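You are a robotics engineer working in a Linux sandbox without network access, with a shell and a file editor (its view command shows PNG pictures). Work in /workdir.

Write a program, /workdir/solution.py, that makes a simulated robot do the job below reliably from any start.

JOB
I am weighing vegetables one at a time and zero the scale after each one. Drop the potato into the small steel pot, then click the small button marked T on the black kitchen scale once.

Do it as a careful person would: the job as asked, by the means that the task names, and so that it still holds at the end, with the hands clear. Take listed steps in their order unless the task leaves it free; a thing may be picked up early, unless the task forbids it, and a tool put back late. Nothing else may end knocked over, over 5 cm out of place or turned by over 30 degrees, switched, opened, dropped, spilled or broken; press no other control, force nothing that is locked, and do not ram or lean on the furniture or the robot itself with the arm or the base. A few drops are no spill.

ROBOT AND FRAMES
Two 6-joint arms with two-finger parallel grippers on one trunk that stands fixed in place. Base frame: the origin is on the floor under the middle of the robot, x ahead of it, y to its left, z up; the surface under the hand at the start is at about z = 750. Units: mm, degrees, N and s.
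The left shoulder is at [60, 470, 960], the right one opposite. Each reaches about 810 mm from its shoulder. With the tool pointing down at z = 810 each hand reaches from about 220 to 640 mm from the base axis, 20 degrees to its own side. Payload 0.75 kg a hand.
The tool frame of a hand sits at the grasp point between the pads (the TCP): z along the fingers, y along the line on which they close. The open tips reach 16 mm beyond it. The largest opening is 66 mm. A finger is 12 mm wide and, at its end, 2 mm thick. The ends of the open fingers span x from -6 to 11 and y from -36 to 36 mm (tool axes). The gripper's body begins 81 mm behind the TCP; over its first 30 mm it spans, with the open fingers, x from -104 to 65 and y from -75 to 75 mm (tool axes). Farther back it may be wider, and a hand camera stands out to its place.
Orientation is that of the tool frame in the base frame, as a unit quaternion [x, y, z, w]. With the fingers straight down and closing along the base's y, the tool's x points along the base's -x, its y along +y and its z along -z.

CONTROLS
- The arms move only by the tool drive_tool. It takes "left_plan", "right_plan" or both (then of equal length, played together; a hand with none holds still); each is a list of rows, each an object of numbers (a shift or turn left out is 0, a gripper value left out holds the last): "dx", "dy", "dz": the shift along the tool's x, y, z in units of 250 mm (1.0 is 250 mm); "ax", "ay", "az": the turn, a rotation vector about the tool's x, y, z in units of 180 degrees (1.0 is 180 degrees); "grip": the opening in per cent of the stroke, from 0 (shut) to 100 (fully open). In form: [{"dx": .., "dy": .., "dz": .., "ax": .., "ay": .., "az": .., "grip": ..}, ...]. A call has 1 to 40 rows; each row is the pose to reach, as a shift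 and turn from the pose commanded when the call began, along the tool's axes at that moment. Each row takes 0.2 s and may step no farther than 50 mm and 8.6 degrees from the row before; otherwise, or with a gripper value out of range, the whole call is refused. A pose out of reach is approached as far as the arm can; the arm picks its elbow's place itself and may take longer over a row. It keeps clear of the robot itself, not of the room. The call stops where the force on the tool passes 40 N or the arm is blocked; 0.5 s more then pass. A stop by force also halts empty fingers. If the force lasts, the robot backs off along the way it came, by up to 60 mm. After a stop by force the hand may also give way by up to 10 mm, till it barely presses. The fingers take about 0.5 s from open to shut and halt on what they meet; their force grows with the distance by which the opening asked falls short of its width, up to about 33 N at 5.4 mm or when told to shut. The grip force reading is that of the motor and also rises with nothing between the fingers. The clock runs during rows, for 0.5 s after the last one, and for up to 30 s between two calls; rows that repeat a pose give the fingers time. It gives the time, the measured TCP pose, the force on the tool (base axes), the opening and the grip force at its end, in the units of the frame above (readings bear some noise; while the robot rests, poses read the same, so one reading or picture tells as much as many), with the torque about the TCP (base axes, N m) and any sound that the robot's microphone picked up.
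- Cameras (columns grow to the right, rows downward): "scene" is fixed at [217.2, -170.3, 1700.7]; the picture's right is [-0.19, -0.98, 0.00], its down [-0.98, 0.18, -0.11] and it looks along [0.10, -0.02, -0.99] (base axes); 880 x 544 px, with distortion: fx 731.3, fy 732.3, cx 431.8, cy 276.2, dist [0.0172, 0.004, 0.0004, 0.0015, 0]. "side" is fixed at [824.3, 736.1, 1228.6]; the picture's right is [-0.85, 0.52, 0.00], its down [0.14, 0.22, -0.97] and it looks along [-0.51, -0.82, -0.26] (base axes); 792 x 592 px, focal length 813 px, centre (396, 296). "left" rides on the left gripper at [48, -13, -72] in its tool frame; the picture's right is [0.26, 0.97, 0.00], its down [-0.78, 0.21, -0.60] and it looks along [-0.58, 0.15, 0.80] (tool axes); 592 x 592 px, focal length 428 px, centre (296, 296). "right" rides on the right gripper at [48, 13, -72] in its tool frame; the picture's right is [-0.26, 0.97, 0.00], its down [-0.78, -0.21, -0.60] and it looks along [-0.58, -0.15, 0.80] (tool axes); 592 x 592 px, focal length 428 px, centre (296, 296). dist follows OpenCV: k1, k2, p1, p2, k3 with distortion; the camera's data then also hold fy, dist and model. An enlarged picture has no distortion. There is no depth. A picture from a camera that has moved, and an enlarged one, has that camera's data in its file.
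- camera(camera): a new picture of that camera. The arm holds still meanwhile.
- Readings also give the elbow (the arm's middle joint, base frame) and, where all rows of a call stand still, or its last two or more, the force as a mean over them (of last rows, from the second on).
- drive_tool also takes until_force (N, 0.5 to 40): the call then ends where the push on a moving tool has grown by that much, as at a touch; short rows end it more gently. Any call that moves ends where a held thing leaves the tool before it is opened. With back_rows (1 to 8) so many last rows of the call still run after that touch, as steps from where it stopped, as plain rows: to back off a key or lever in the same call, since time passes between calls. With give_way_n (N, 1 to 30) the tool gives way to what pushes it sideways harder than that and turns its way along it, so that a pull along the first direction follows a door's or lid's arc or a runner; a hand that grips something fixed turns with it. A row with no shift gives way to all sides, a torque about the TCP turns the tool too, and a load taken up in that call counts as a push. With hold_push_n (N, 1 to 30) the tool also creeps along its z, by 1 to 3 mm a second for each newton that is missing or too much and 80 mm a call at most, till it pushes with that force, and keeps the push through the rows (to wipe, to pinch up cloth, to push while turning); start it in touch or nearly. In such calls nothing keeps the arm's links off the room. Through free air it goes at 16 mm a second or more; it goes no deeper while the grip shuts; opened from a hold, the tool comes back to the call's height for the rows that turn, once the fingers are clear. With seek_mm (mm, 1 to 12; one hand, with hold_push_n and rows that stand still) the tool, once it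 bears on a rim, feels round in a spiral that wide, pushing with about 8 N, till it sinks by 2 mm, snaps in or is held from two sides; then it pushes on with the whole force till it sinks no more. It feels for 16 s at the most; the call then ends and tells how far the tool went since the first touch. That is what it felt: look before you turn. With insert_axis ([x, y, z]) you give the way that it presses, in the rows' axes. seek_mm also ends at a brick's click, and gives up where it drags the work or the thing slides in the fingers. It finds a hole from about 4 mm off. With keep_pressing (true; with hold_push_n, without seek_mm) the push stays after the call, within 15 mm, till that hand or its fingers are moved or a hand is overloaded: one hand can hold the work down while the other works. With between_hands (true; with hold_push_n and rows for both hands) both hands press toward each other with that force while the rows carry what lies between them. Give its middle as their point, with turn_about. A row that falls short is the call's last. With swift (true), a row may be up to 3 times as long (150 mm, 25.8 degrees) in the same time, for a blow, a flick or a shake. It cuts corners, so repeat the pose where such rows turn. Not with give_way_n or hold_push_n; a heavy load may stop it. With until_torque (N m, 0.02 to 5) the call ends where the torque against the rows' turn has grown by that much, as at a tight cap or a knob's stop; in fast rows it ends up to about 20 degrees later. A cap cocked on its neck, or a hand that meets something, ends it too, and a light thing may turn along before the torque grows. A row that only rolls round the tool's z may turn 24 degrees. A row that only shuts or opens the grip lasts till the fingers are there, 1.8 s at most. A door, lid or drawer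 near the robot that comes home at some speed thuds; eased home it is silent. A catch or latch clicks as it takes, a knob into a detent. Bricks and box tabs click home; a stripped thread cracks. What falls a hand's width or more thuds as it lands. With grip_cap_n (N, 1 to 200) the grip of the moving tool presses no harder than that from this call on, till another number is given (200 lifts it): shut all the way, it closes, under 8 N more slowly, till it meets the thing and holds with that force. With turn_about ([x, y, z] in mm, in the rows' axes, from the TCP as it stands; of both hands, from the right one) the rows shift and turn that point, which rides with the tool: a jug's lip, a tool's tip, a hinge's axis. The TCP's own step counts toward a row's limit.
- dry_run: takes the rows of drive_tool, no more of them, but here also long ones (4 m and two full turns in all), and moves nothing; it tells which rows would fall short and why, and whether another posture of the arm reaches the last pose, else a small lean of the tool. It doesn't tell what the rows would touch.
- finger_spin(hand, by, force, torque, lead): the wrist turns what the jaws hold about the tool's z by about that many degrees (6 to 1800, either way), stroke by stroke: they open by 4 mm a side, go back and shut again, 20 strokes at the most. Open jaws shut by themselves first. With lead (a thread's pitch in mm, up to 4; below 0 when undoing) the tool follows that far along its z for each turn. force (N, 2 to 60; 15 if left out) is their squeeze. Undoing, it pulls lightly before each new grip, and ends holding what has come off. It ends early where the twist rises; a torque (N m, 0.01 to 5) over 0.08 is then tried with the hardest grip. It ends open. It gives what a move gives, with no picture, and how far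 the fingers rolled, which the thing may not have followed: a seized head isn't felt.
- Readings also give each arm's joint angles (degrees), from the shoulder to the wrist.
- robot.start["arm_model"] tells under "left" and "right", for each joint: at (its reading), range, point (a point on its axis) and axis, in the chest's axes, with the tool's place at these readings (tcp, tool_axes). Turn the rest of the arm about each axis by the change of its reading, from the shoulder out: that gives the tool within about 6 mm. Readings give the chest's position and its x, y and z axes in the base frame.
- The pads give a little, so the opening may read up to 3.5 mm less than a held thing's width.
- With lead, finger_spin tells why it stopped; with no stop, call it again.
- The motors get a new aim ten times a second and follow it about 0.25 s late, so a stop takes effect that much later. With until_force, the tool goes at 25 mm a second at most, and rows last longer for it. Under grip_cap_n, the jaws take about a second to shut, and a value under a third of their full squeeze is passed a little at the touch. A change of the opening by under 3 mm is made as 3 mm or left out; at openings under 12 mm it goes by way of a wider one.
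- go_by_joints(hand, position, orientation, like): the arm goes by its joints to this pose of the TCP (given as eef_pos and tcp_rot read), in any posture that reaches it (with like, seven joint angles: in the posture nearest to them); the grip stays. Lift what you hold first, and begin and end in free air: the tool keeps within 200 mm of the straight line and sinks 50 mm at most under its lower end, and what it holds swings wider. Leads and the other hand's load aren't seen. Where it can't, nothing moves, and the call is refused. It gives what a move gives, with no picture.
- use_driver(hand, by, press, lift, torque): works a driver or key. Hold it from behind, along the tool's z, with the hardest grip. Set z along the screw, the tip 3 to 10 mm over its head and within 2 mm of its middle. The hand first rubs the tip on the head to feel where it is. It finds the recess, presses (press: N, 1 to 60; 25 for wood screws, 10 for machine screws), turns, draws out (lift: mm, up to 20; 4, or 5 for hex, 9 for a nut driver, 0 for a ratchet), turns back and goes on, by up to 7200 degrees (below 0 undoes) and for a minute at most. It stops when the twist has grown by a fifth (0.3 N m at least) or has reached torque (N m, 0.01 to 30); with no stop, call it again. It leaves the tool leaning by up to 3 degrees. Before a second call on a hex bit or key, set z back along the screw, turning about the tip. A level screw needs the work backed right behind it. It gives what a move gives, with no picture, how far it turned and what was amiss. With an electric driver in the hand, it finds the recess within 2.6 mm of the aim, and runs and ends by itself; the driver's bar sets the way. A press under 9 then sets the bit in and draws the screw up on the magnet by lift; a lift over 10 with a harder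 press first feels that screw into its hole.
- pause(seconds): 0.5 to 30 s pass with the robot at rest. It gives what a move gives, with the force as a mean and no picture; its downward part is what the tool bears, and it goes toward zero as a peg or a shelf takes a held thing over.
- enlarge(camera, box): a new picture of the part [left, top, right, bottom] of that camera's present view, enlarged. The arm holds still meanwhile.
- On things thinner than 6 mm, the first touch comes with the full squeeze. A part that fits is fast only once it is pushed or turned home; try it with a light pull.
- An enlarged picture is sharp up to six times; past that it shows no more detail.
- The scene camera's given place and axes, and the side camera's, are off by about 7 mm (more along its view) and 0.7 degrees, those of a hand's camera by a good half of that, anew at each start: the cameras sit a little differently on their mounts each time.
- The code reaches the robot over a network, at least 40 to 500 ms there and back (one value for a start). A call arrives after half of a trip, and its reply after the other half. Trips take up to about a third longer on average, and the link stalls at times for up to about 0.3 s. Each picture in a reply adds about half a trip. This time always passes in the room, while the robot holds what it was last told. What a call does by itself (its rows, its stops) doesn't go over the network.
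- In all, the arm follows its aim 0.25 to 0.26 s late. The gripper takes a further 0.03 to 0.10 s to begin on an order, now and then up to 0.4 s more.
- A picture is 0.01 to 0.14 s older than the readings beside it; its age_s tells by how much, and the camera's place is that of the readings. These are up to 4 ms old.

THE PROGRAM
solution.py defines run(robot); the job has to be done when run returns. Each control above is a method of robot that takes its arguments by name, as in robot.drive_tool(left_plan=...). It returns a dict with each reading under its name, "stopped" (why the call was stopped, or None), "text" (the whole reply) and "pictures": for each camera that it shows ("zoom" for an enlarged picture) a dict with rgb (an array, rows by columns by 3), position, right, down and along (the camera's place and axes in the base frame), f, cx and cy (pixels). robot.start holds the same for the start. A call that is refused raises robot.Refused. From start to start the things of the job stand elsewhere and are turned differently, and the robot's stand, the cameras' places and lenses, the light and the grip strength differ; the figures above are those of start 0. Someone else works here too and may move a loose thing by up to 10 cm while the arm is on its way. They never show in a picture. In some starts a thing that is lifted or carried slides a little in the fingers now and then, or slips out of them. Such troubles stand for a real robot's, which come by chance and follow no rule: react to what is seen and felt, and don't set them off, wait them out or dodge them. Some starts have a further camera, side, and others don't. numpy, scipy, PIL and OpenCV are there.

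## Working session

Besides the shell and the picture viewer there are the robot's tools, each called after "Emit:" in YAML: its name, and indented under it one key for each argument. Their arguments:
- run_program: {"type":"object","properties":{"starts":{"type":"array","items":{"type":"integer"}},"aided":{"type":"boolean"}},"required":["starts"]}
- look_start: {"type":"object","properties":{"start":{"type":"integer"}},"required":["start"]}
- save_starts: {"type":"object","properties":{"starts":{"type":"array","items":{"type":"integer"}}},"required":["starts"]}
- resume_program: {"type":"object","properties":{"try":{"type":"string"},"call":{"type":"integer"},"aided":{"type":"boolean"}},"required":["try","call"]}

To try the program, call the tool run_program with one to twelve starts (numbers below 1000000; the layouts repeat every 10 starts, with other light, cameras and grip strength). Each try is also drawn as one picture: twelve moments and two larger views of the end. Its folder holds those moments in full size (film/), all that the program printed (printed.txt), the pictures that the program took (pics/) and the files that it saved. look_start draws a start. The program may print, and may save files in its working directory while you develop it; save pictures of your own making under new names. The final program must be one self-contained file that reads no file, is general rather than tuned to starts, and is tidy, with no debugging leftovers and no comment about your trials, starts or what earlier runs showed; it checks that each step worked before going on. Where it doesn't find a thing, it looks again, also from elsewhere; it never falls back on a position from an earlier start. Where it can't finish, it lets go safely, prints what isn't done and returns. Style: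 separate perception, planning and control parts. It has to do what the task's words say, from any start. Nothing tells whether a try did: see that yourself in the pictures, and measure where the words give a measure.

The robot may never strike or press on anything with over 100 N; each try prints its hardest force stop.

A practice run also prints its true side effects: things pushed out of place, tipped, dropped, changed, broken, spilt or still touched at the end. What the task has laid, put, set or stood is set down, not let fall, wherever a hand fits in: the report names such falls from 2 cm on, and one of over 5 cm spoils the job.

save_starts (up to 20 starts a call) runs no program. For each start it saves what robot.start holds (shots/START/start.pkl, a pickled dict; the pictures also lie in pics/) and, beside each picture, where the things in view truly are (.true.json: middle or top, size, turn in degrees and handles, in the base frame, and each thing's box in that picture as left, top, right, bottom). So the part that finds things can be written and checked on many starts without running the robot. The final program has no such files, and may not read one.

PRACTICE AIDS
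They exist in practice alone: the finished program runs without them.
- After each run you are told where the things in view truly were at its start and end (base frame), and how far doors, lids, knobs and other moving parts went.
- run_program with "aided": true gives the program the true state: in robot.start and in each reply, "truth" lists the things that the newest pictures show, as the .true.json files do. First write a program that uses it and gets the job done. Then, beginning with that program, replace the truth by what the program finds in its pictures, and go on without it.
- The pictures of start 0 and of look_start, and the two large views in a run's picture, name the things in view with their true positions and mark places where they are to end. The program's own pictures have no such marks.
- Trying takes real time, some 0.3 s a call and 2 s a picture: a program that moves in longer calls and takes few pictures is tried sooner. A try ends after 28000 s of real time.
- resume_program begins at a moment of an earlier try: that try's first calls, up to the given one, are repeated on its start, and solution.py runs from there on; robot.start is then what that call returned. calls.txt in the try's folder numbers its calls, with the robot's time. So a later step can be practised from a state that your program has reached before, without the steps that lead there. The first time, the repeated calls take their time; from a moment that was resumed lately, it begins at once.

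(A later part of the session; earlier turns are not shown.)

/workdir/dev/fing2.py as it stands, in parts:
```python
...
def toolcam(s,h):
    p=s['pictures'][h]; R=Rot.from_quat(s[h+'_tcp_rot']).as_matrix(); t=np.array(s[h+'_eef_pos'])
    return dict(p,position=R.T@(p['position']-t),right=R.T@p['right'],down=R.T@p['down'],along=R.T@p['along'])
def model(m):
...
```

View /workdir/dev/v.png

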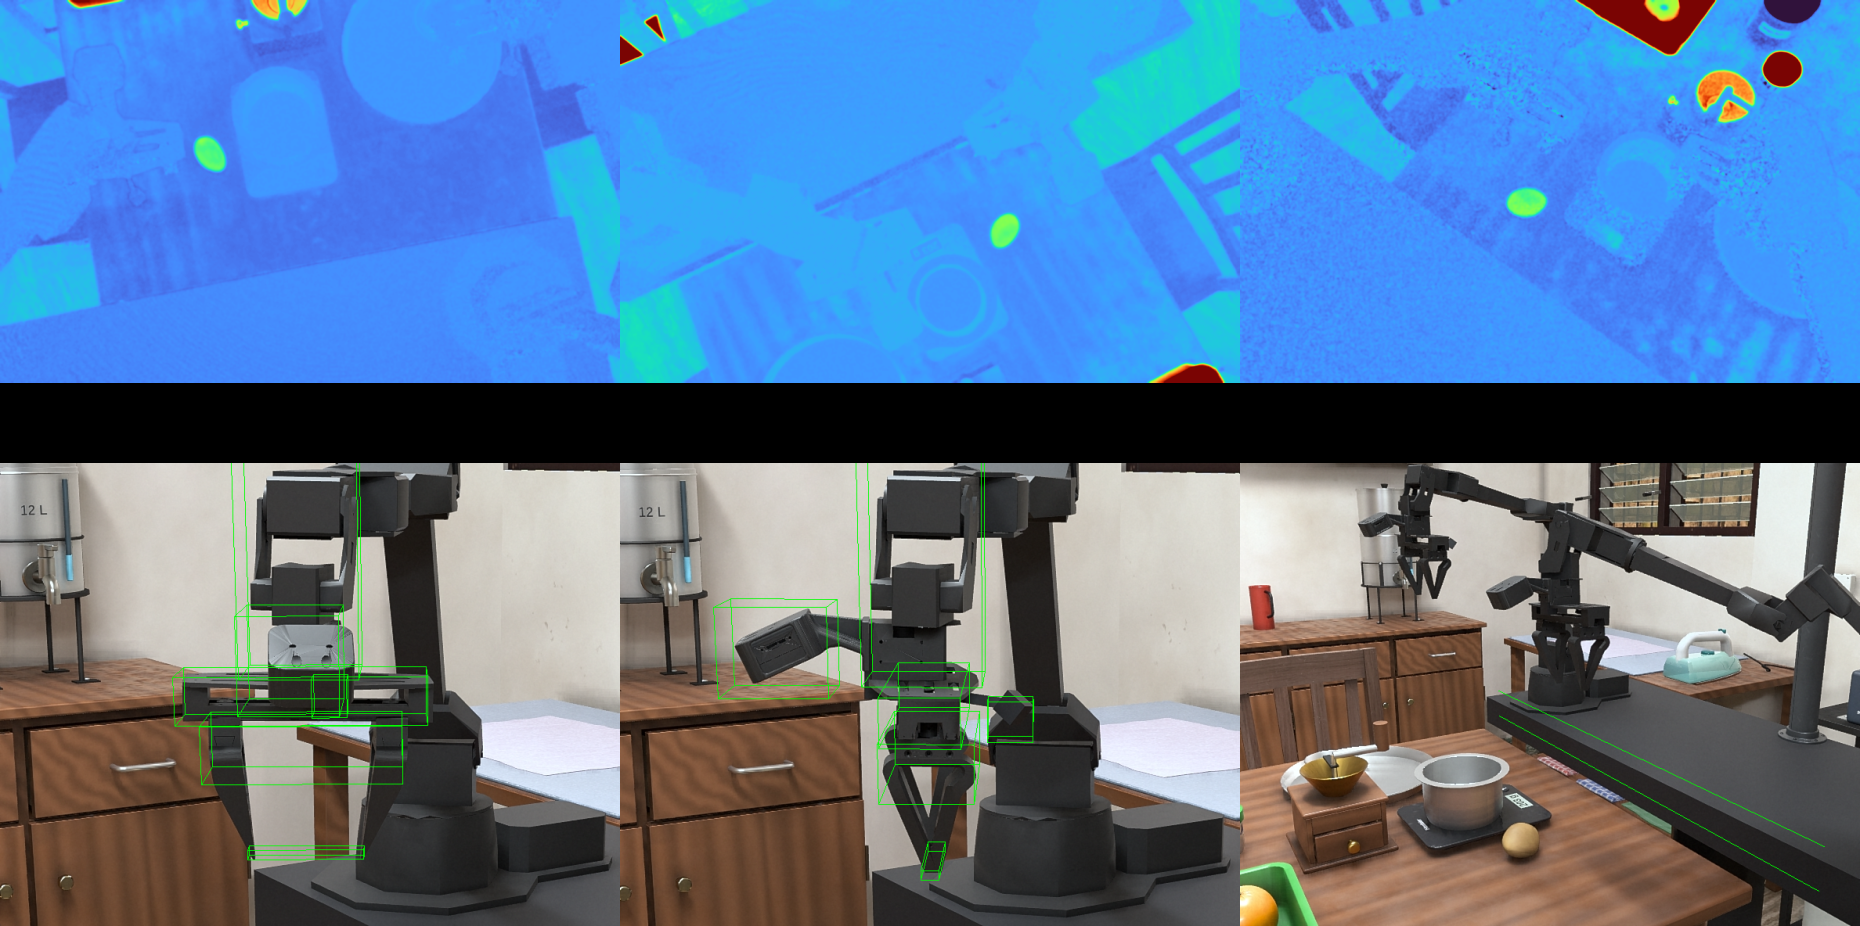

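```bash
cd /workdir; cat > dev/p1_perception.py <<'E'
"""Drop the potato into the steel pot, then click the kitchen scale's T button once.

The file has five parts: models, perception, planning, control and the job.
Lengths are in mm, angles in degrees and places in the base frame unless said otherwise.
"""
import copy
import itertools
from dataclasses import dataclass

import cv2
import numpy as np
from scipy.optimize import least_squares
from scipy.spatial import cKDTree
from scipy.spatial.transform import Rotation

# ======================================================================================
# Models: the shapes of the things and of the hand
# ======================================================================================

TABLE_Z = 750.0
WORK_CENTRE, WORK_SPAN = np.array([450.0, -50.0]), 400.0
STAND_FRONT_X, STAND_TOP_Z = 185.0, 836.0

POTATO_HALF = np.array([36.0, 26.0, 22.0])
POT_RIM_RADIUS, POT_MOUTH_RADIUS, POT_WALL_RADIUS = 64.7, 52.0, 54.0
POT_HEIGHT, POT_FLOOR = 80.0, 4.0
MILL_RADIUS, MILL_BOWL_Z, MILL_TOP_Z = 95.0, TABLE_Z + 125.0, TABLE_Z + 190.0
TRAY_TOP_Z = TABLE_Z + 75.0

# The scale's frame lies in the middle of its top; x points from the display to the far end.
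SCALE_HALF, SCALE_CORNER, SCALE_HEIGHT = np.array([110.0, 85.0]), 20.0, 18.0
DISPLAY_CENTRE, DISPLAY_HALF = np.array([-86.0, 0.0, 0.0]), np.array([12.0, 30.0])
BUTTON_TOP, BUTTON_RADIUS = np.array([-86.0, -55.0, 3.0]), 9.0
SCALE_TOP_Z = TABLE_Z + SCALE_HEIGHT
POT_RIM_Z = SCALE_TOP_Z + POT_HEIGHT

# The hand, in its tool frame.
FULL_OPENING = 66.0
TIP_X, TIP_Z, TIP_HALF_WIDTH, TIP_THICKNESS = 3.8, 16.0, 4.7, 3.2
FINGER_SPREAD, FINGER_FLARE, FINGER_LENGTH = 0.36, 0.43, 89.0
CAMERA_PLACE = {"left": np.array([48.0, -13.0, -72.0]), "right": np.array([48.0, 13.0, -72.0])}
HAND_BOXES = (((-24, -75, -102), (26, 75, -72)),      # rail
              ((-120, -27, -145), (-30, 27, -93)),    # housing
              ((30, -25, -90), (65, 25, -66)),        # camera
              ((-35, -35, -235), (35, 35, -102)))     # wrist

UP = np.array([0.0, 0.0, 1.0])
FINGERS_DOWN = np.diag([-1.0, 1.0, -1.0])


@dataclass
class Pose:
    position: np.ndarray
    rotation: np.ndarray

    @property
    def yaw(self):
        return np.degrees(np.arctan2(self.rotation[1, 0], self.rotation[0, 0]))

    def place(self, points):
        """Points of this frame, given in the base frame."""
        return np.asarray(points) @ self.rotation.T + self.position

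    def local(self, points):
        """Points of the base frame, given in this frame."""
        return (np.asarray(points) - self.position) @ self.rotation

    def shifted(self, shift):
        return Pose(self.position + shift, self.rotation)

    def backed(self, distance):
        """The tool pose drawn back along the fingers."""
        return self.shifted(-distance * self.rotation[:, 2])


def turn(rotation_vector):
    return Rotation.from_rotvec(rotation_vector, degrees=True).as_matrix()


def turn_between(first, second):
    """The rotation vector, in base axes, that takes one orientation to another."""
    return Rotation.from_matrix(second @ first.T).as_rotvec(degrees=True)


def unit(vectors):
    return vectors / np.linalg.norm(vectors, axis=-1, keepdims=True)


def gap(first, second):
    """The level distance between two places."""
    return float(np.linalg.norm(np.asarray(first)[:2] - np.asarray(second)[:2]))


def lattice(*axes):
    return np.stack(np.meshgrid(*axes, indexing="ij"), axis=-1)


def circle_outline(centre, radius, count):
    """An outline is an array of rows: a point, then the edge's level normal there."""
    angles = np.linspace(0, 2 * np.pi, count, endpoint=False)
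    normals = np.stack([np.cos(angles), np.sin(angles), np.zeros(count)], axis=1)
    return np.hstack([np.asarray(centre) + radius * normals, normals])


def box_outline(centre, half, corner, step):
    rows = []
    for side in (-1, 1):
        rows += [[side * half[0], y, 0, side, 0, 0]
                 for y in np.arange(corner - half[1], half[1] - corner + 0.1, step)]
        rows += [[x, side * half[1], 0, 0, side, 0]
                 for x in np.arange(corner - half[0], half[0] - corner + 0.1, step)]
    return np.array(rows, float) + np.r_[centre, 0, 0, 0]


def finger_points(side, opening, heights):
    """Points round one finger at the given heights over its tip, in the tool frame."""
    points = []
    for height in heights:
        half_width = TIP_HALF_WIDTH + FINGER_SPREAD * min(height, 62.0)
        outer = TIP_THICKNESS + FINGER_FLARE * min(height, 56.0)
        inner = 0.1 * min(height, 56.0)
        points += [[TIP_X + across * half_width, side * (opening / 2 + depth), TIP_Z - height]
                   for across in (-1, 0, 1) for depth in (inner, outer)]
    return np.array(points)


def pot_hull(rim):
    return np.vstack([circle_outline(rim, POT_RIM_RADIUS + 2, 24)[:, :3],
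                      circle_outline(rim - POT_HEIGHT * UP, POT_WALL_RADIUS + 2, 24)[:, :3]])


RIM_OUTLINE = np.vstack([circle_outline((0, 0, 0), POT_RIM_RADIUS, 72),
                         circle_outline((0, 0, 0), POT_MOUTH_RADIUS, 48)])
CASE_OUTLINE = box_outline((0, 0, -1), SCALE_HALF, SCALE_CORNER, 6.5)
DISPLAY_OUTLINE = box_outline(DISPLAY_CENTRE, DISPLAY_HALF, 3.0, 3.0)
BUTTON_OUTLINE = circle_outline(BUTTON_TOP - UP, BUTTON_RADIUS, 16)
SCALE_OUTLINE = np.vstack([CASE_OUTLINE, DISPLAY_OUTLINE, BUTTON_OUTLINE])


# ======================================================================================
# Perception: from pictures to the places of things
# ======================================================================================

class View:
    """A picture with its camera's geometry, its colour measures and its unblocked part."""

    def __init__(self, picture):
        self.position = np.array(picture["position"], float)
        self.axes = np.array([picture["right"], picture["down"], picture["along"]], float)
        self.focal = np.array([picture["f"], picture.get("fy", picture["f"])], float)
        self.centre = np.array([picture["cx"], picture["cy"]], float) - 0.5
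        self.distortion = np.array(picture.get("dist", np.zeros(5)), float)

        smooth = cv2.GaussianBlur(np.asarray(picture["rgb"], np.float32), (0, 0), 1.0)
        red, green, blue = cv2.split(np.log(smooth + 8))
        self.grey = smooth.mean(axis=2)
        self.redness = red - green
        self.yellowness = green - blue - 0.85 * self.redness
        soft = np.log(smooth + 25)
        self.shade = np.dstack([soft.mean(axis=2), 2 * (soft[..., 0] - soft[..., 2])])
        self.clear = np.zeros(self.grey.shape, np.float32)
        self.clear[3:-3, 3:-3] = 1

    def project(self, points):
        """Pixels of points; those behind the camera land far outside the picture."""
        seen = (np.asarray(points) - self.position) @ self.axes.T
        depth = np.maximum(seen[..., 2], 1e-3)
        x, y = np.clip(seen[..., 0] / depth, -20, 20), np.clip(seen[..., 1] / depth, -20, 20)
        k1, k2, p1, p2, k3 = self.distortion
        r2 = np.minimum(x * x + y * y, 1.0)
        radial = 1 + r2 * (k1 + r2 * (k2 + r2 * k3))
        bent = np.stack([x * radial + 2 * p1 * x * y + p2 * (r2 + 2 * x * x),
                         y * radial + 2 * p2 * x * y + p1 * (r2 + 2 * y * y)], axis=-1)
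        return self.centre + self.focal * bent

    def rays(self, pixels):
        normalised = (np.asarray(pixels, float).reshape(-1, 1, 2) - self.centre) / self.focal
        straight = cv2.undistortPoints(normalised, np.eye(3), self.distortion).reshape(-1, 2)
        return unit(np.c_[straight, np.ones(len(straight))] @ self.axes)

    def on_level(self, pixels, z):
        """Where the rays of pixels meet the height z; rays that miss it end far away."""
        rays = self.rays(pixels)
        return self.position + rays * (z - self.position[2]) / np.minimum(rays[:, 2:], -1e-3)

    def pixels_per_mm(self, point):
        return self.focal[0] / np.linalg.norm(point - self.position)

    def sample(self, image, points):
        return sample_pixels(image, self.project(points))

    def sees(self, points):
        return self.sample(self.clear, points) > 0.99

    def moved(self, shift):
        view = copy.copy(self)
        view.position = self.position + shift
        return view

    def without(self, mask):
        view = copy.copy(self)
        view.clear = self.clear * (cv2.dilate(mask.astype(np.uint8), np.ones((7, 7))) == 0)
        return view

    def without_hull(self, points):
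        """This view with the silhouette of a convex body blocked out."""
        ahead = points[(points - self.position) @ self.axes[2] > 1.0]
        mask = np.zeros(self.grey.shape, np.uint8)
        if len(ahead) >= 3:
            cv2.fillConvexPoly(mask, cv2.convexHull(self.project(ahead).astype(np.int32)), 1)
        return self.without(mask)


def sample_pixels(image, pixels):
    grid = pixels.reshape(-1, pixels.shape[-2], 2).astype(np.float32)
    values = cv2.remap(image, grid, None, cv2.INTER_LINEAR, borderMode=cv2.BORDER_REPLICATE)
    return values.reshape(pixels.shape[:-1] + image.shape[2:])


def edge_normals(view, points, tangents):
    """The pixels of points on an edge, and the edge's normals in the picture."""
    pixels = view.project(points)
    along = unit(view.project(points + 0.2 * tangents) - pixels + 1e-9)
    return pixels, np.stack([-along[:, 1], along[:, 0]], axis=1)


def blobs(mask, least_area):
    """The connected parts of a mask, each as a mask."""
    count, labels, stats, _ = cv2.connectedComponentsWithStats(mask.astype(np.uint8))
    return [labels == k for k in range(1, count) if stats[k, cv2.CC_STAT_AREA] >= least_area]


def blob_border(blob):
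    borders, _ = cv2.findContours(blob.astype(np.uint8), cv2.RETR_EXTERNAL, cv2.CHAIN_APPROX_NONE)
    return max(borders, key=len)[:, 0].astype(float)


def opened(mask, size):
    return cv2.morphologyEx(mask.astype(np.uint8), cv2.MORPH_OPEN, np.ones((size, size))) > 0


def in_work_area(point):
    return np.abs(point[:2] - WORK_CENTRE).max() < WORK_SPAN and point[0] > STAND_FRONT_X - 30


# ---- the hand's own camera -----------------------------------------------------------

def fingertip_silhouette():
    """Points and tangents along the edges of the open fingers, as a hand's camera sees them."""
    near, far, half = TIP_X + TIP_HALF_WIDTH, TIP_X - TIP_HALF_WIDTH, FULL_OPENING / 2
    outer_corner = np.array([near, half + TIP_THICKNESS, TIP_Z])
    inner_corner = np.array([far, half, TIP_Z])
    edges = ((outer_corner + 22 * np.array([0.2, FINGER_FLARE, -1]), outer_corner, 12),
             (np.array([near, half, TIP_Z]), inner_corner, 6),
             (inner_corner, inner_corner + 30 * np.array([-FINGER_SPREAD, 0.1, -1]), 14))
    points, tangents = [], []
    for side, (start, end, count) in itertools.product((-1, 1), edges):
        mirror = np.array([1, side, 1])
        points += list(np.linspace(start, end, count + 2)[1:-1] * mirror)
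        tangents += [side * unit(end - start) * mirror] * count
    return np.array(points), np.array(tangents)


def find_camera_shift(view, tool):
    """How far a hand's camera sits off its given place (tool axes), told by the open fingers.

    Also gives the share of the fingers' edges that bear this out.
    """
    points, tangents = fingertip_silhouette()
    points, tangents = tool.place(points), tangents @ tool.rotation.T
    light = np.log(view.grey + 30)
    _, normals = edge_normals(view, points, tangents)

    def pixels_for(shift):
        return view.project(points - (shift @ tool.rotation.T)[..., None, :])

    shifts = lattice(*[np.arange(-11.0, 11.1)] * 3).reshape(-1, 3)
    pixels = pixels_for(shifts)
    contrast = sample_pixels(light, pixels + 4 * normals) - sample_pixels(light, pixels - 4 * normals)
    shift = shifts[np.clip(contrast, -0.4, 0.4).mean(axis=1).argmax()]

    for reach in (8, 5, 3):
        steps = np.arange(-reach, reach + 0.1, 0.25)
        probes = pixels_for(shift)[:, None] + steps[:, None] * normals[:, None]
        profile = sample_pixels(light, probes)
        rise = profile[:, 4:] - profile[:, :-4]
        edges = probes[np.arange(len(points)), rise.argmax(axis=1) + 2]
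        marked = rise.max(axis=1) > 0.05

        def misses(trial):
            return np.r_[((pixels_for(trial) - edges) * normals).sum(axis=1) * marked, trial / 6]

        fit = least_squares(misses, shift, loss="soft_l1")
        shift = fit.x
    return shift, float(np.mean(marked & (np.abs(fit.fun[:-3]) < 1.2)))


def without_fingers(view, tool, opening):
    for side in (-1, 1):
        view = view.without_hull(tool.place(finger_points(side, opening, (-1, 56, 62, 75))))
    return view


# ---- flat outlines: the pot's rim and the scale's top --------------------------------

def match_outline(view, outline, centre, span, yaws, cell, count):
    """Likely level poses of an outline within span of centre, by the directions of edges."""
    half = int(np.linalg.norm(outline[:, :2], axis=1).max() / cell) + 3
    reach = int(span / cell)
    axis = cell * np.arange(-reach - half, reach + half + 1)
    plane = centre + lattice(axis, axis, [0.0])[:, :, 0]
    seen = cv2.erode(view.sees(plane).astype(np.float32), np.ones((3, 3)))
    shade = cv2.GaussianBlur(view.sample(view.shade, plane), (0, 0), 1.0)
    dx, dy = np.gradient(shade, axis=(0, 1))
    energy = (dx * dx + dy * dy).sum(axis=2) + 0.025 ** 2
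    field = np.dstack([(dx * dx - dy * dy).sum(axis=2), 2 * (dx * dy).sum(axis=2)])
    field = (field * (seen / energy)[..., None]).astype(np.float32)

    scores = []
    for yaw in yaws:
        rotation = turn(yaw * UP)
        cells = np.round(outline[:, :3] @ rotation.T / cell)[:, :2].astype(int) + half
        nx, ny, _ = (outline[:, 3:] @ rotation.T).T
        stamp = np.zeros((2 * half + 1, 2 * half + 1, 3), np.float32)
        np.add.at(stamp, tuple(cells.T), np.c_[nx * nx - ny * ny, 2 * nx * ny, np.ones(len(nx))])
        agreement = cv2.matchTemplate(field, stamp[..., :2].copy(), cv2.TM_CCORR)
        visible = cv2.matchTemplate(seen, stamp[..., 2].copy(), cv2.TM_CCORR)
        scores.append(agreement / (visible + 0.25 * len(outline)))
    scores = np.array(scores)

    poses, blank = [], int(9 / cell)
    for _ in range(count):
        k, i, j = np.unravel_index(scores.argmax(), scores.shape)
        if scores[k, i, j] < 0.15:
            break
        poses.append(Pose(centre + cell * np.array([i - reach, j - reach, 0.0]), turn(yaws[k] * UP)))
        alike = np.abs((np.asarray(yaws) - yaws[k] + 180) % 360 - 180) < 20
        scores[alike, max(i - blank, 0):i + blank + 1, max(j - blank, 0):j + blank + 1] = 0
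    return poses


def trace_edges(view, outline, pose, reach):
    """For each point of an outline, the best edge within reach pixels across it.

    Gives the edges' pixels, the normals, their distances (infinite where there is no
    edge) and which points are in view.
    """
    points = pose.place(outline[:, :3])
    pixels, normals = edge_normals(view, points, np.cross(outline[:, 3:], UP) @ pose.rotation.T)
    along = normals[:, None, ::-1] * [1, -1]
    steps = np.arange(-reach - 0.5, reach + 0.6, 0.5)
    probes = pixels[:, None] + steps[:, None] * normals[:, None]

    def slope(direction):
        ahead, behind = (sample_pixels(view.shade, probes + k * direction) for k in (1, -1))
        return np.linalg.norm(ahead - behind, axis=-1) / 2

    across, sideways = slope(normals[:, None]), slope(along)
    inner = across[:, 1:-1]
    peaks = (inner >= across[:, :-2]) & (inner >= across[:, 2:]) & (inner > 0.012)
    peaks &= inner > 2 * sideways[:, 1:-1]
    merit = peaks * np.sqrt(inner) * np.exp(-(steps[1:-1] / reach) ** 2)
    best = merit.argmax(axis=1) + 1
    in_view = view.sees(points)
    distances = np.where(peaks.any(axis=1) & in_view, np.abs(steps[best]), np.inf)
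    return probes[np.arange(len(points)), best], normals, distances, in_view


def fit_outline(view, outline, guess, height_doubt):
    """The pose near a level guess that lays an outline on the picture's edges."""
    doubt = np.array([40.0, 40.0, height_doubt, 1.0, 1.0, 15.0])
    scale = view.pixels_per_mm(guess.position)

    def pose_for(change):
        return Pose(guess.position + change[:3], turn(change[3:]) @ guess.rotation)

    change = np.zeros(6)
    for reach in (5.0, 3.5, 2.0, 1.5):
        reach = max(reach * scale, 2.5)
        edges, normals, distances, _ = trace_edges(view, outline, pose_for(change), reach)
        found = np.isfinite(distances)

        def misses(trial):
            pixels = view.project(pose_for(trial).place(outline[found, :3]))
            off = ((pixels - edges[found]) * normals[found]).sum(axis=1) / max(reach / 4, 1.0)
            return np.r_[np.sign(off) * np.sqrt(np.log1p(off ** 2)), 2 * trial / doubt]

        change = least_squares(misses, change, max_nfev=12).x
    return pose_for(change)


def support(view, outline, pose):
    """The share of an outline's visible points that lie on edges, and the share in view."""
    reach = max(1.2 * view.pixels_per_mm(pose.position), 1.5)
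    _, _, distances, in_view = trace_edges(view, outline, pose, reach)
    return np.isfinite(distances).sum() / max(in_view.sum(), 1), in_view.mean()


# ---- the pot -------------------------------------------------------------------------

def find_pot(view, near, span, least_seen=0.22):
    """The middle of the pot's rim within span of near, or None."""
    view = view.without(potato_colour(view))
    cell = 2.0 if span > 200 else 1.5
    flange = circle_outline((0, 0, 0), (POT_RIM_RADIUS + POT_MOUTH_RADIUS) / 2, 48)[:, :3]
    best, best_merit = None, 0.0
    for guess in match_outline(view, RIM_OUTLINE, near, span, [0.0], cell, 4):
        pose = fit_outline(view, RIM_OUTLINE, guess, 5.0)
        share, seen = support(view, RIM_OUTLINE, pose)
        ring = pose.place(flange)
        if seen < least_seen or share < 0.5 or not view.sees(ring).any():
            continue
        ring = ring[view.sees(ring)]
        steel = (view.sample(view.redness, ring) < 0.14) & (view.sample(view.grey, ring) > 90)
        merit = share * seen / (seen + 0.25)
        if steel.mean() > 0.6 and merit > best_merit and in_work_area(pose.position):
            best, best_merit = pose.position, merit
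    return best


# ---- the scale, its button and its display -------------------------------------------

def find_scale_cases(view):
    """The two poses, likelier first, of a grey or black case of the scale's size; or none."""
    top = lattice(np.linspace(-100, 100, 15), np.linspace(-75, 75, 12), [0.0]).reshape(-1, 3)
    around = CASE_OUTLINE[:, :3] + 14 * CASE_OUTLINE[:, 3:]
    centre = np.r_[WORK_CENTRE, SCALE_TOP_Z]
    for guess in match_outline(view, CASE_OUTLINE, centre, WORK_SPAN, np.arange(0, 180, 4.0), 2.5, 8):
        pose = fit_outline(view, CASE_OUTLINE, guess, 2.0)
        share, seen = support(view, CASE_OUTLINE, pose)
        inside = view.sample(view.redness, pose.place(top))
        outside = view.sample(view.redness, pose.place(around))
        grey = np.mean(np.abs(inside - 0.02) < 0.09) > 0.75 and np.median(outside - np.median(inside)) > 0.08
        if share > 0.5 and seen > 0.45 and grey:
            ends = [Pose(pose.position, turn((pose.yaw + half_turn) * UP)) for half_turn in (0, 180)]
            controls = np.vstack([DISPLAY_OUTLINE, BUTTON_OUTLINE, BUTTON_OUTLINE])
            return sorted(ends, key=lambda end: -np.prod(support(view, controls, end)) - 0.1 * end.rotation[0, 0])
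    return []


def match_letter(view, scale):
    """The middle of the white T near the button's place on a scale, and how well it matches."""
    cell, reach = 0.25, 16
    letter_axis = np.arange(-6.0, 6.01, cell)
    x, y = np.meshgrid(letter_axis, letter_axis, indexing="ij")
    letter = ((np.abs(y) < 0.9) & (np.abs(x) < 4.5)) | ((np.abs(y) < 3.75) & (np.abs(x - 3.65) < 0.85))
    blur = 1.3 / view.pixels_per_mm(scale.place(BUTTON_TOP)) / cell
    letter = cv2.GaussianBlur(letter.astype(np.float32), (0, 0), blur)

    axis = np.arange(-6.0 - reach * cell, 6.01 + reach * cell, cell)
    patch = view.sample(view.grey, scale.place(BUTTON_TOP + lattice(axis, axis, [0.0])[:, :, 0]))
    scores = cv2.matchTemplate(patch, letter, cv2.TM_CCOEFF_NORMED)
    i, j = np.unravel_index(scores.argmax(), scores.shape)
    return scale.place(BUTTON_TOP + cell * np.array([i - reach, j - reach, 0.0])), float(scores[i, j])


def find_scale(view, near, span, yaw_span):
    """The scale's pose near a guess, pinned at its T button; None unless the button shows."""
    button_outline = SCALE_OUTLINE - np.r_[BUTTON_TOP[:2], 0, 0, 0, 0]
    outline = button_outline[np.linalg.norm(button_outline[:, :2], axis=1) < 150]
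    centre = near.place(BUTTON_TOP * [1, 1, 0])
    yaws = near.yaw + np.arange(-yaw_span, yaw_span + 0.1, 3.0)
    best, best_merit = None, 0.0
    for guess in match_outline(view, outline, centre, span, yaws, 1.5, 3):
        pose = fit_outline(view, outline, guess, 5.0)
        scale = Pose(pose.place(-BUTTON_TOP * [1, 1, 0]), pose.rotation)
        if not view.sees(scale.place(BUTTON_TOP)[None])[0]:
            continue
        letter, likeness = match_letter(view, scale)
        case, display, button = (support(view, part, scale)[0]
                                 for part in (CASE_OUTLINE, DISPLAY_OUTLINE, BUTTON_OUTLINE))
        if likeness > 0.7 and max(case, display) > 0.35:
            scale = scale.shifted(letter - scale.place(BUTTON_TOP))
        elif not (button > 0.6 and case > 0.4 and max(case, display) > 0.6):
            continue
        merit = 2 * likeness + case + display + button
        if merit > best_merit:
            best, best_merit = Pose(scale.place(BUTTON_TOP), turn(scale.yaw * UP)), merit
    return None if best is None else Pose(best.place(-BUTTON_TOP), best.rotation)


def display_reads_zero(view, scale):
    """True for the short text of zero, False for the long one of a weight, None if unreadable."""
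    columns = np.arange(-28.0, 28.1, 0.5)
    panel = scale.place(DISPLAY_CENTRE + lattice(np.arange(-9.0, 10.1, 0.5), columns, [0.0])[:, :, 0])
    grey = view.sample(view.grey, panel)
    paper = cv2.morphologyEx(grey, cv2.MORPH_CLOSE, np.ones((13, 13)))
    ink = (1 - grey / (paper + 1))[4:-4].mean(axis=0)
    legible = view.sees(panel).all(axis=0) & (paper.min(axis=0) > 45) & (paper.max(axis=0) < 250)

    def inks(bands):
        chosen = [(columns > low) & (columns < high) for low, high in bands]
        return [ink[band].mean() for band in chosen if legible[band].all()]

    middle, ends = inks([(-13, -4), (3, 13)]), inks([(-24, -17), (17, 24)])
    if ends and max(ends) > 0.06:
        return False
    if ends and middle and min(middle) > 0.07 and max(ends) < 0.3 * min(middle):
        return True
    return None


# ---- the potato ----------------------------------------------------------------------

def potato_colour(view):
    """The pixels of a potato's dull yellow, apart from wood, greens, brass and oranges."""
    vivid = cv2.dilate(opened(view.yellowness > 0.75, 5).astype(np.uint8), np.ones((7, 7))) > 0
    return opened((view.yellowness > 0.17) & (view.redness > 0.06) & ~vivid, 5)


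def fit_potato(view, border, guess, height_doubt):
    """The level pose whose ellipsoid touches the rays of a border, and the mean miss."""
    rays = view.rays(border)

    def pose_for(values):
        return Pose(values[:3], turn(values[3] * UP))

    def misses(values):
        pose, half = pose_for(values), POTATO_HALF * values[4]
        eye, looks = pose.local(view.position) / half, unit(rays @ pose.rotation / half)
        off = (np.linalg.norm(np.cross(eye, looks), axis=1) - 1) * half[1]
        doubts = [(values[2] - guess[2]) / height_doubt, (values[4] - 1) / 0.025]
        return np.r_[off * np.sqrt(30 / len(off)), doubts]

    fits = [least_squares(misses, np.r_[guess, yaw, 1.0], loss="soft_l1", x_scale=[1, 1, 1, 3, 0.03])
            for yaw in (0.0, 60.0, 120.0)]
    fit = min(fits, key=lambda one: one.cost)
    miss = np.abs(fit.fun[:-2]).mean() * np.sqrt(len(rays) / 30)
    return pose_for(fit.x), miss + 0.5 * np.abs(fit.fun[-2:]).max()


def find_potato(view, rest_z, height_doubt=3.5, worst_miss=2.5):
    """The potato's pose (x along its length), or None. rest_z tells its height at a place."""
    best, best_miss = None, worst_miss
    for blob in blobs(potato_colour(view) & (view.clear > 0), 120):
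        if not 0.2 < np.median(view.yellowness[blob]) < 0.62:
            continue
        border = blob_border(blob)
        middle = border.mean(axis=0)
        guess = view.on_level(middle, rest_z(view.on_level(middle, TABLE_Z + 40)[0]))[0]
        area = blob.sum() / view.pixels_per_mm(guess) ** 2 / (np.pi * POTATO_HALF[0] * POTATO_HALF[1])
        free = sample_pixels(cv2.erode(view.clear, np.ones((5, 5))), border) > 0.99
        if not in_work_area(guess) or not 0.35 < area < 2.5 or free.mean() < 0.5:
            continue
        border = border[free]
        pose, miss = fit_potato(view, border[::len(border) // 80 + 1], guess, height_doubt)
        if miss < best_miss:
            best, best_miss = pose, miss
    return best


# ---- things to keep clear of ---------------------------------------------------------

def green_colour(view):
    return opened((view.redness < -0.2) & (view.yellowness > 0.4) & (view.clear > 0), 3)


def find_trays(view):
    """Level places covered by green things, such as the fruit tray."""
    rows, columns = np.nonzero(green_colour(view)[::3, ::3])
    if len(rows) == 0:
        return np.zeros((0, 2))
    return view.on_level(3 * np.c_[columns, rows], (TABLE_Z + TRAY_TOP_Z) / 2)[:, :2]


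def find_mill(view):
    """The middle of the spice mill's brass bowl, or None."""
    brass = (view.yellowness > 0.5) & (view.redness > 0.03) & (view.clear > 0)
    near_green = cv2.dilate(green_colour(view).astype(np.uint8), np.ones((11, 11))) > 0
    bridged = cv2.morphologyEx(opened(brass, 3).astype(np.uint8), cv2.MORPH_CLOSE, np.ones((25, 25)))
    for blob in sorted(blobs(bridged, 300), key=lambda one: -one.sum()):
        border = blob_border(blob)
        if near_green[border[:, 1].astype(int), border[:, 0].astype(int)].mean() > 0.35:
            continue
        level = view.on_level(border, MILL_BOWL_Z)[:, :2]
        centre, radius = cv2.minEnclosingCircle(level.astype(np.float32))
        whole = sample_pixels(cv2.erode(view.clear, np.ones((5, 5))), border).mean() > 0.85
        if whole and 35 < radius < 85 and in_work_area(np.array(centre)):
            return np.array(centre)
    return None
E
cat > dev/ev_scene.py <<'E'
import sys,json,pickle,time; sys.path.insert(0,'dev')
from p1_perception import *
np.set_printoptions(precision=1,suppress=True,linewidth=200)
for i in map(int,sys.argv[1:]):
    s=pickle.load(open(f'shots/{i}/start.pkl','rb')); T={}
    for c in s['pictures']:
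        for t in json.load(open(f'shots/{i}/pics/000_{c}.true.json'))['things']: T[t['name']]=t
    t0=time.time(); v=View(s['pictures']['scene'])
    pot=find_pot(v,np.r_[WORK_CENTRE,POT_RIM_Z],WORK_SPAN); t1=time.time()
    sc=find_scale_cases(v if pot is None else v.without_hull(pot_hull(pot))); t2=time.time()
    po=find_potato(v,lambda p:772.); mill=find_mill(v)
    tool=Pose(np.array(s['right_eef_pos']),Rotation.from_quat(s['right_tcp_rot']).as_matrix()); hv=View(s['pictures']['right'])
    sh,q=find_camera_shift(hv,tool)
    print(i,'pot',None if pot is None else pot-T['small steel pot']['centre']-[0,0,40],'scale',[((a.position-T['kitchen scale']['centre'])[:2],round(a.yaw,1)) for a in sc[:1]],
      'potato',None if po is None else (po.position-T['potato']['centre'],round((po.yaw-T['potato']['yaw']+90)%180-90)),'mill',None if mill is None else mill-T['box spice mill']['centre'][:2],'cam',sh,round(q,2),'t %.1f %.1f'%(t1-t0,t2-t1))
E
python3 dev/ev_scene.py $(seq 0 19) | sed 's/np.float64//g; s/array//g'
```

```text
0 pot [ -1.5 -11.   -0.4] scale [(([ 14.9, -10.6]), (0.1))] potato None mill None cam [-4.   0.8  0.4] 0.95 t 0.3 0.7
1 pot [-46.8  22.2   0. ] scale [] potato None mill [-30.5  23.4] cam [-3.4  0.5 -1.5] 0.73 t 0.2 0.8
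2 pot [-21.2  -1.5  -0.1] scale [(([-0.1,  0.3]), (1.1))] potato None mill [-1.5  3.2] cam [-4.6 -0.4  4.6] 0.77 t 0.3 0.6
3 pot [315.2 128.4  -0.1] scale [(([ -1.1, -11.4]), (-0.8))] potato None mill [ -1.6 -11.5] cam [0.6 1.3 1.4] 0.98 t 0.2 0.6
4 pot None scale [(([14.4,  4.8]), (-0.0))] potato None mill None cam [-0.4 -0.2  1.8] 0.98 t 0.3 0.6
5 pot [-7.7  7.1  0.1] scale [(([-7.7,  7.7]), (-0.1))] potato None mill [-1.3  6.9] cam [-2.7 -1.2  6.1] 0.8 t 0.3 0.6
6 pot None scale [(([14.8,  7. ]), (0.2))] potato (([14. ,  7.5, -0.3]), 18) mill [14.2  7.1] cam [-0.3  1.8 -2.5] 0.97 t 0.3 0.6
7 pot [347.7 151.6  -0.1] scale [(([18.5,  8.8]), (0.4))] potato (([17. , 11.7, -0.2]), 23) mill [22.7  8.9] cam [ 3.3  3.4 -5.6] 0.92 t 0.3 0.6
8 pot None scale [(([-5.4, 18.9]), (1.1))] potato (([-10.8,  16.6,  -0.3]), 24) mill [-11.9  19.1] cam [-2.5 -1.5 -2.2] 0.98 t 0.3 0.6
9 pot [301.4 148.   -0.1] scale [(([-17.,  10.]), (0.9))] potato (([-11.7,   9. ,  -0.4]), 19) mill [-12.4  10. ] cam [ 4.8  0.6 -5.3] 0.86 t 0.3 0.8
10 pot [308.6 138.2  -0. ] scale [(([-8.6, -1.2]), (-0.4))] potato None mill [-13.3  -1.2] cam [1.5 5.5 1.8] 0.92 t 0.3 0.6
11 pot None scale [] potato (([ 7. ,  8.3, -0.3]), 21) mill [13.7  3.7] cam [-4.5 -1.2  1.4] 0.95 t 0.3 1.0
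12 pot [-33.8  10.3  -0.3] scale [(([-12.6,   8.1]), (-0.2))] potato None mill [-7.6  8.6] cam [-0.6 -0.6  0.7] 0.92 t 0.2 0.6
13 pot [-14.3 -16.2  -0.1] scale [(([  1.6, -18.4]), (1.2))] potato (([ -3.4, -17.7,  -0.2]), 21) mill [  0.4 -13. ] cam [-0.4 -1.9  3.3] 0.98 t 0.2 0.6
14 pot None scale [(([  6.9, -10.9]), (-0.1))] potato None mill [ 12.4 -11.6] cam [ 2.9  0.  -2.3] 0.66 t 0.3 0.5
15 pot [ 1.3  7.  -0. ] scale [(([0.5, 5.7]), (-0.5))] potato None mill None cam [-5.1  2.5  3.4] 0.61 t 0.2 0.9
16 pot [  7.8 -14.6  -0.1] scale [(([-3.8, -8. ]), (0.3))] potato None mill None cam [ 5.5  6.5 -1.8] 0.48 t 0.2 0.5
17 pot None scale [(([-0.1,  4.5]), (0.3))] potato None mill None cam [-0.7  1.2 -0.7] 0.91 t 0.2 0.6
18 pot [-18.8  -5.9  -0.1] scale [(([ -1.3, -10.7]), (-0.3))] potato None mill [-2.4 -7.7] cam [-2.6  0.3 -0.3] 0.86 t 0.2 0.6
19 pot None scale [] potato None mill [-14.7   5.1] cam [-2.5  0.  -2.1] 0.97 t 0.2 0.9
```

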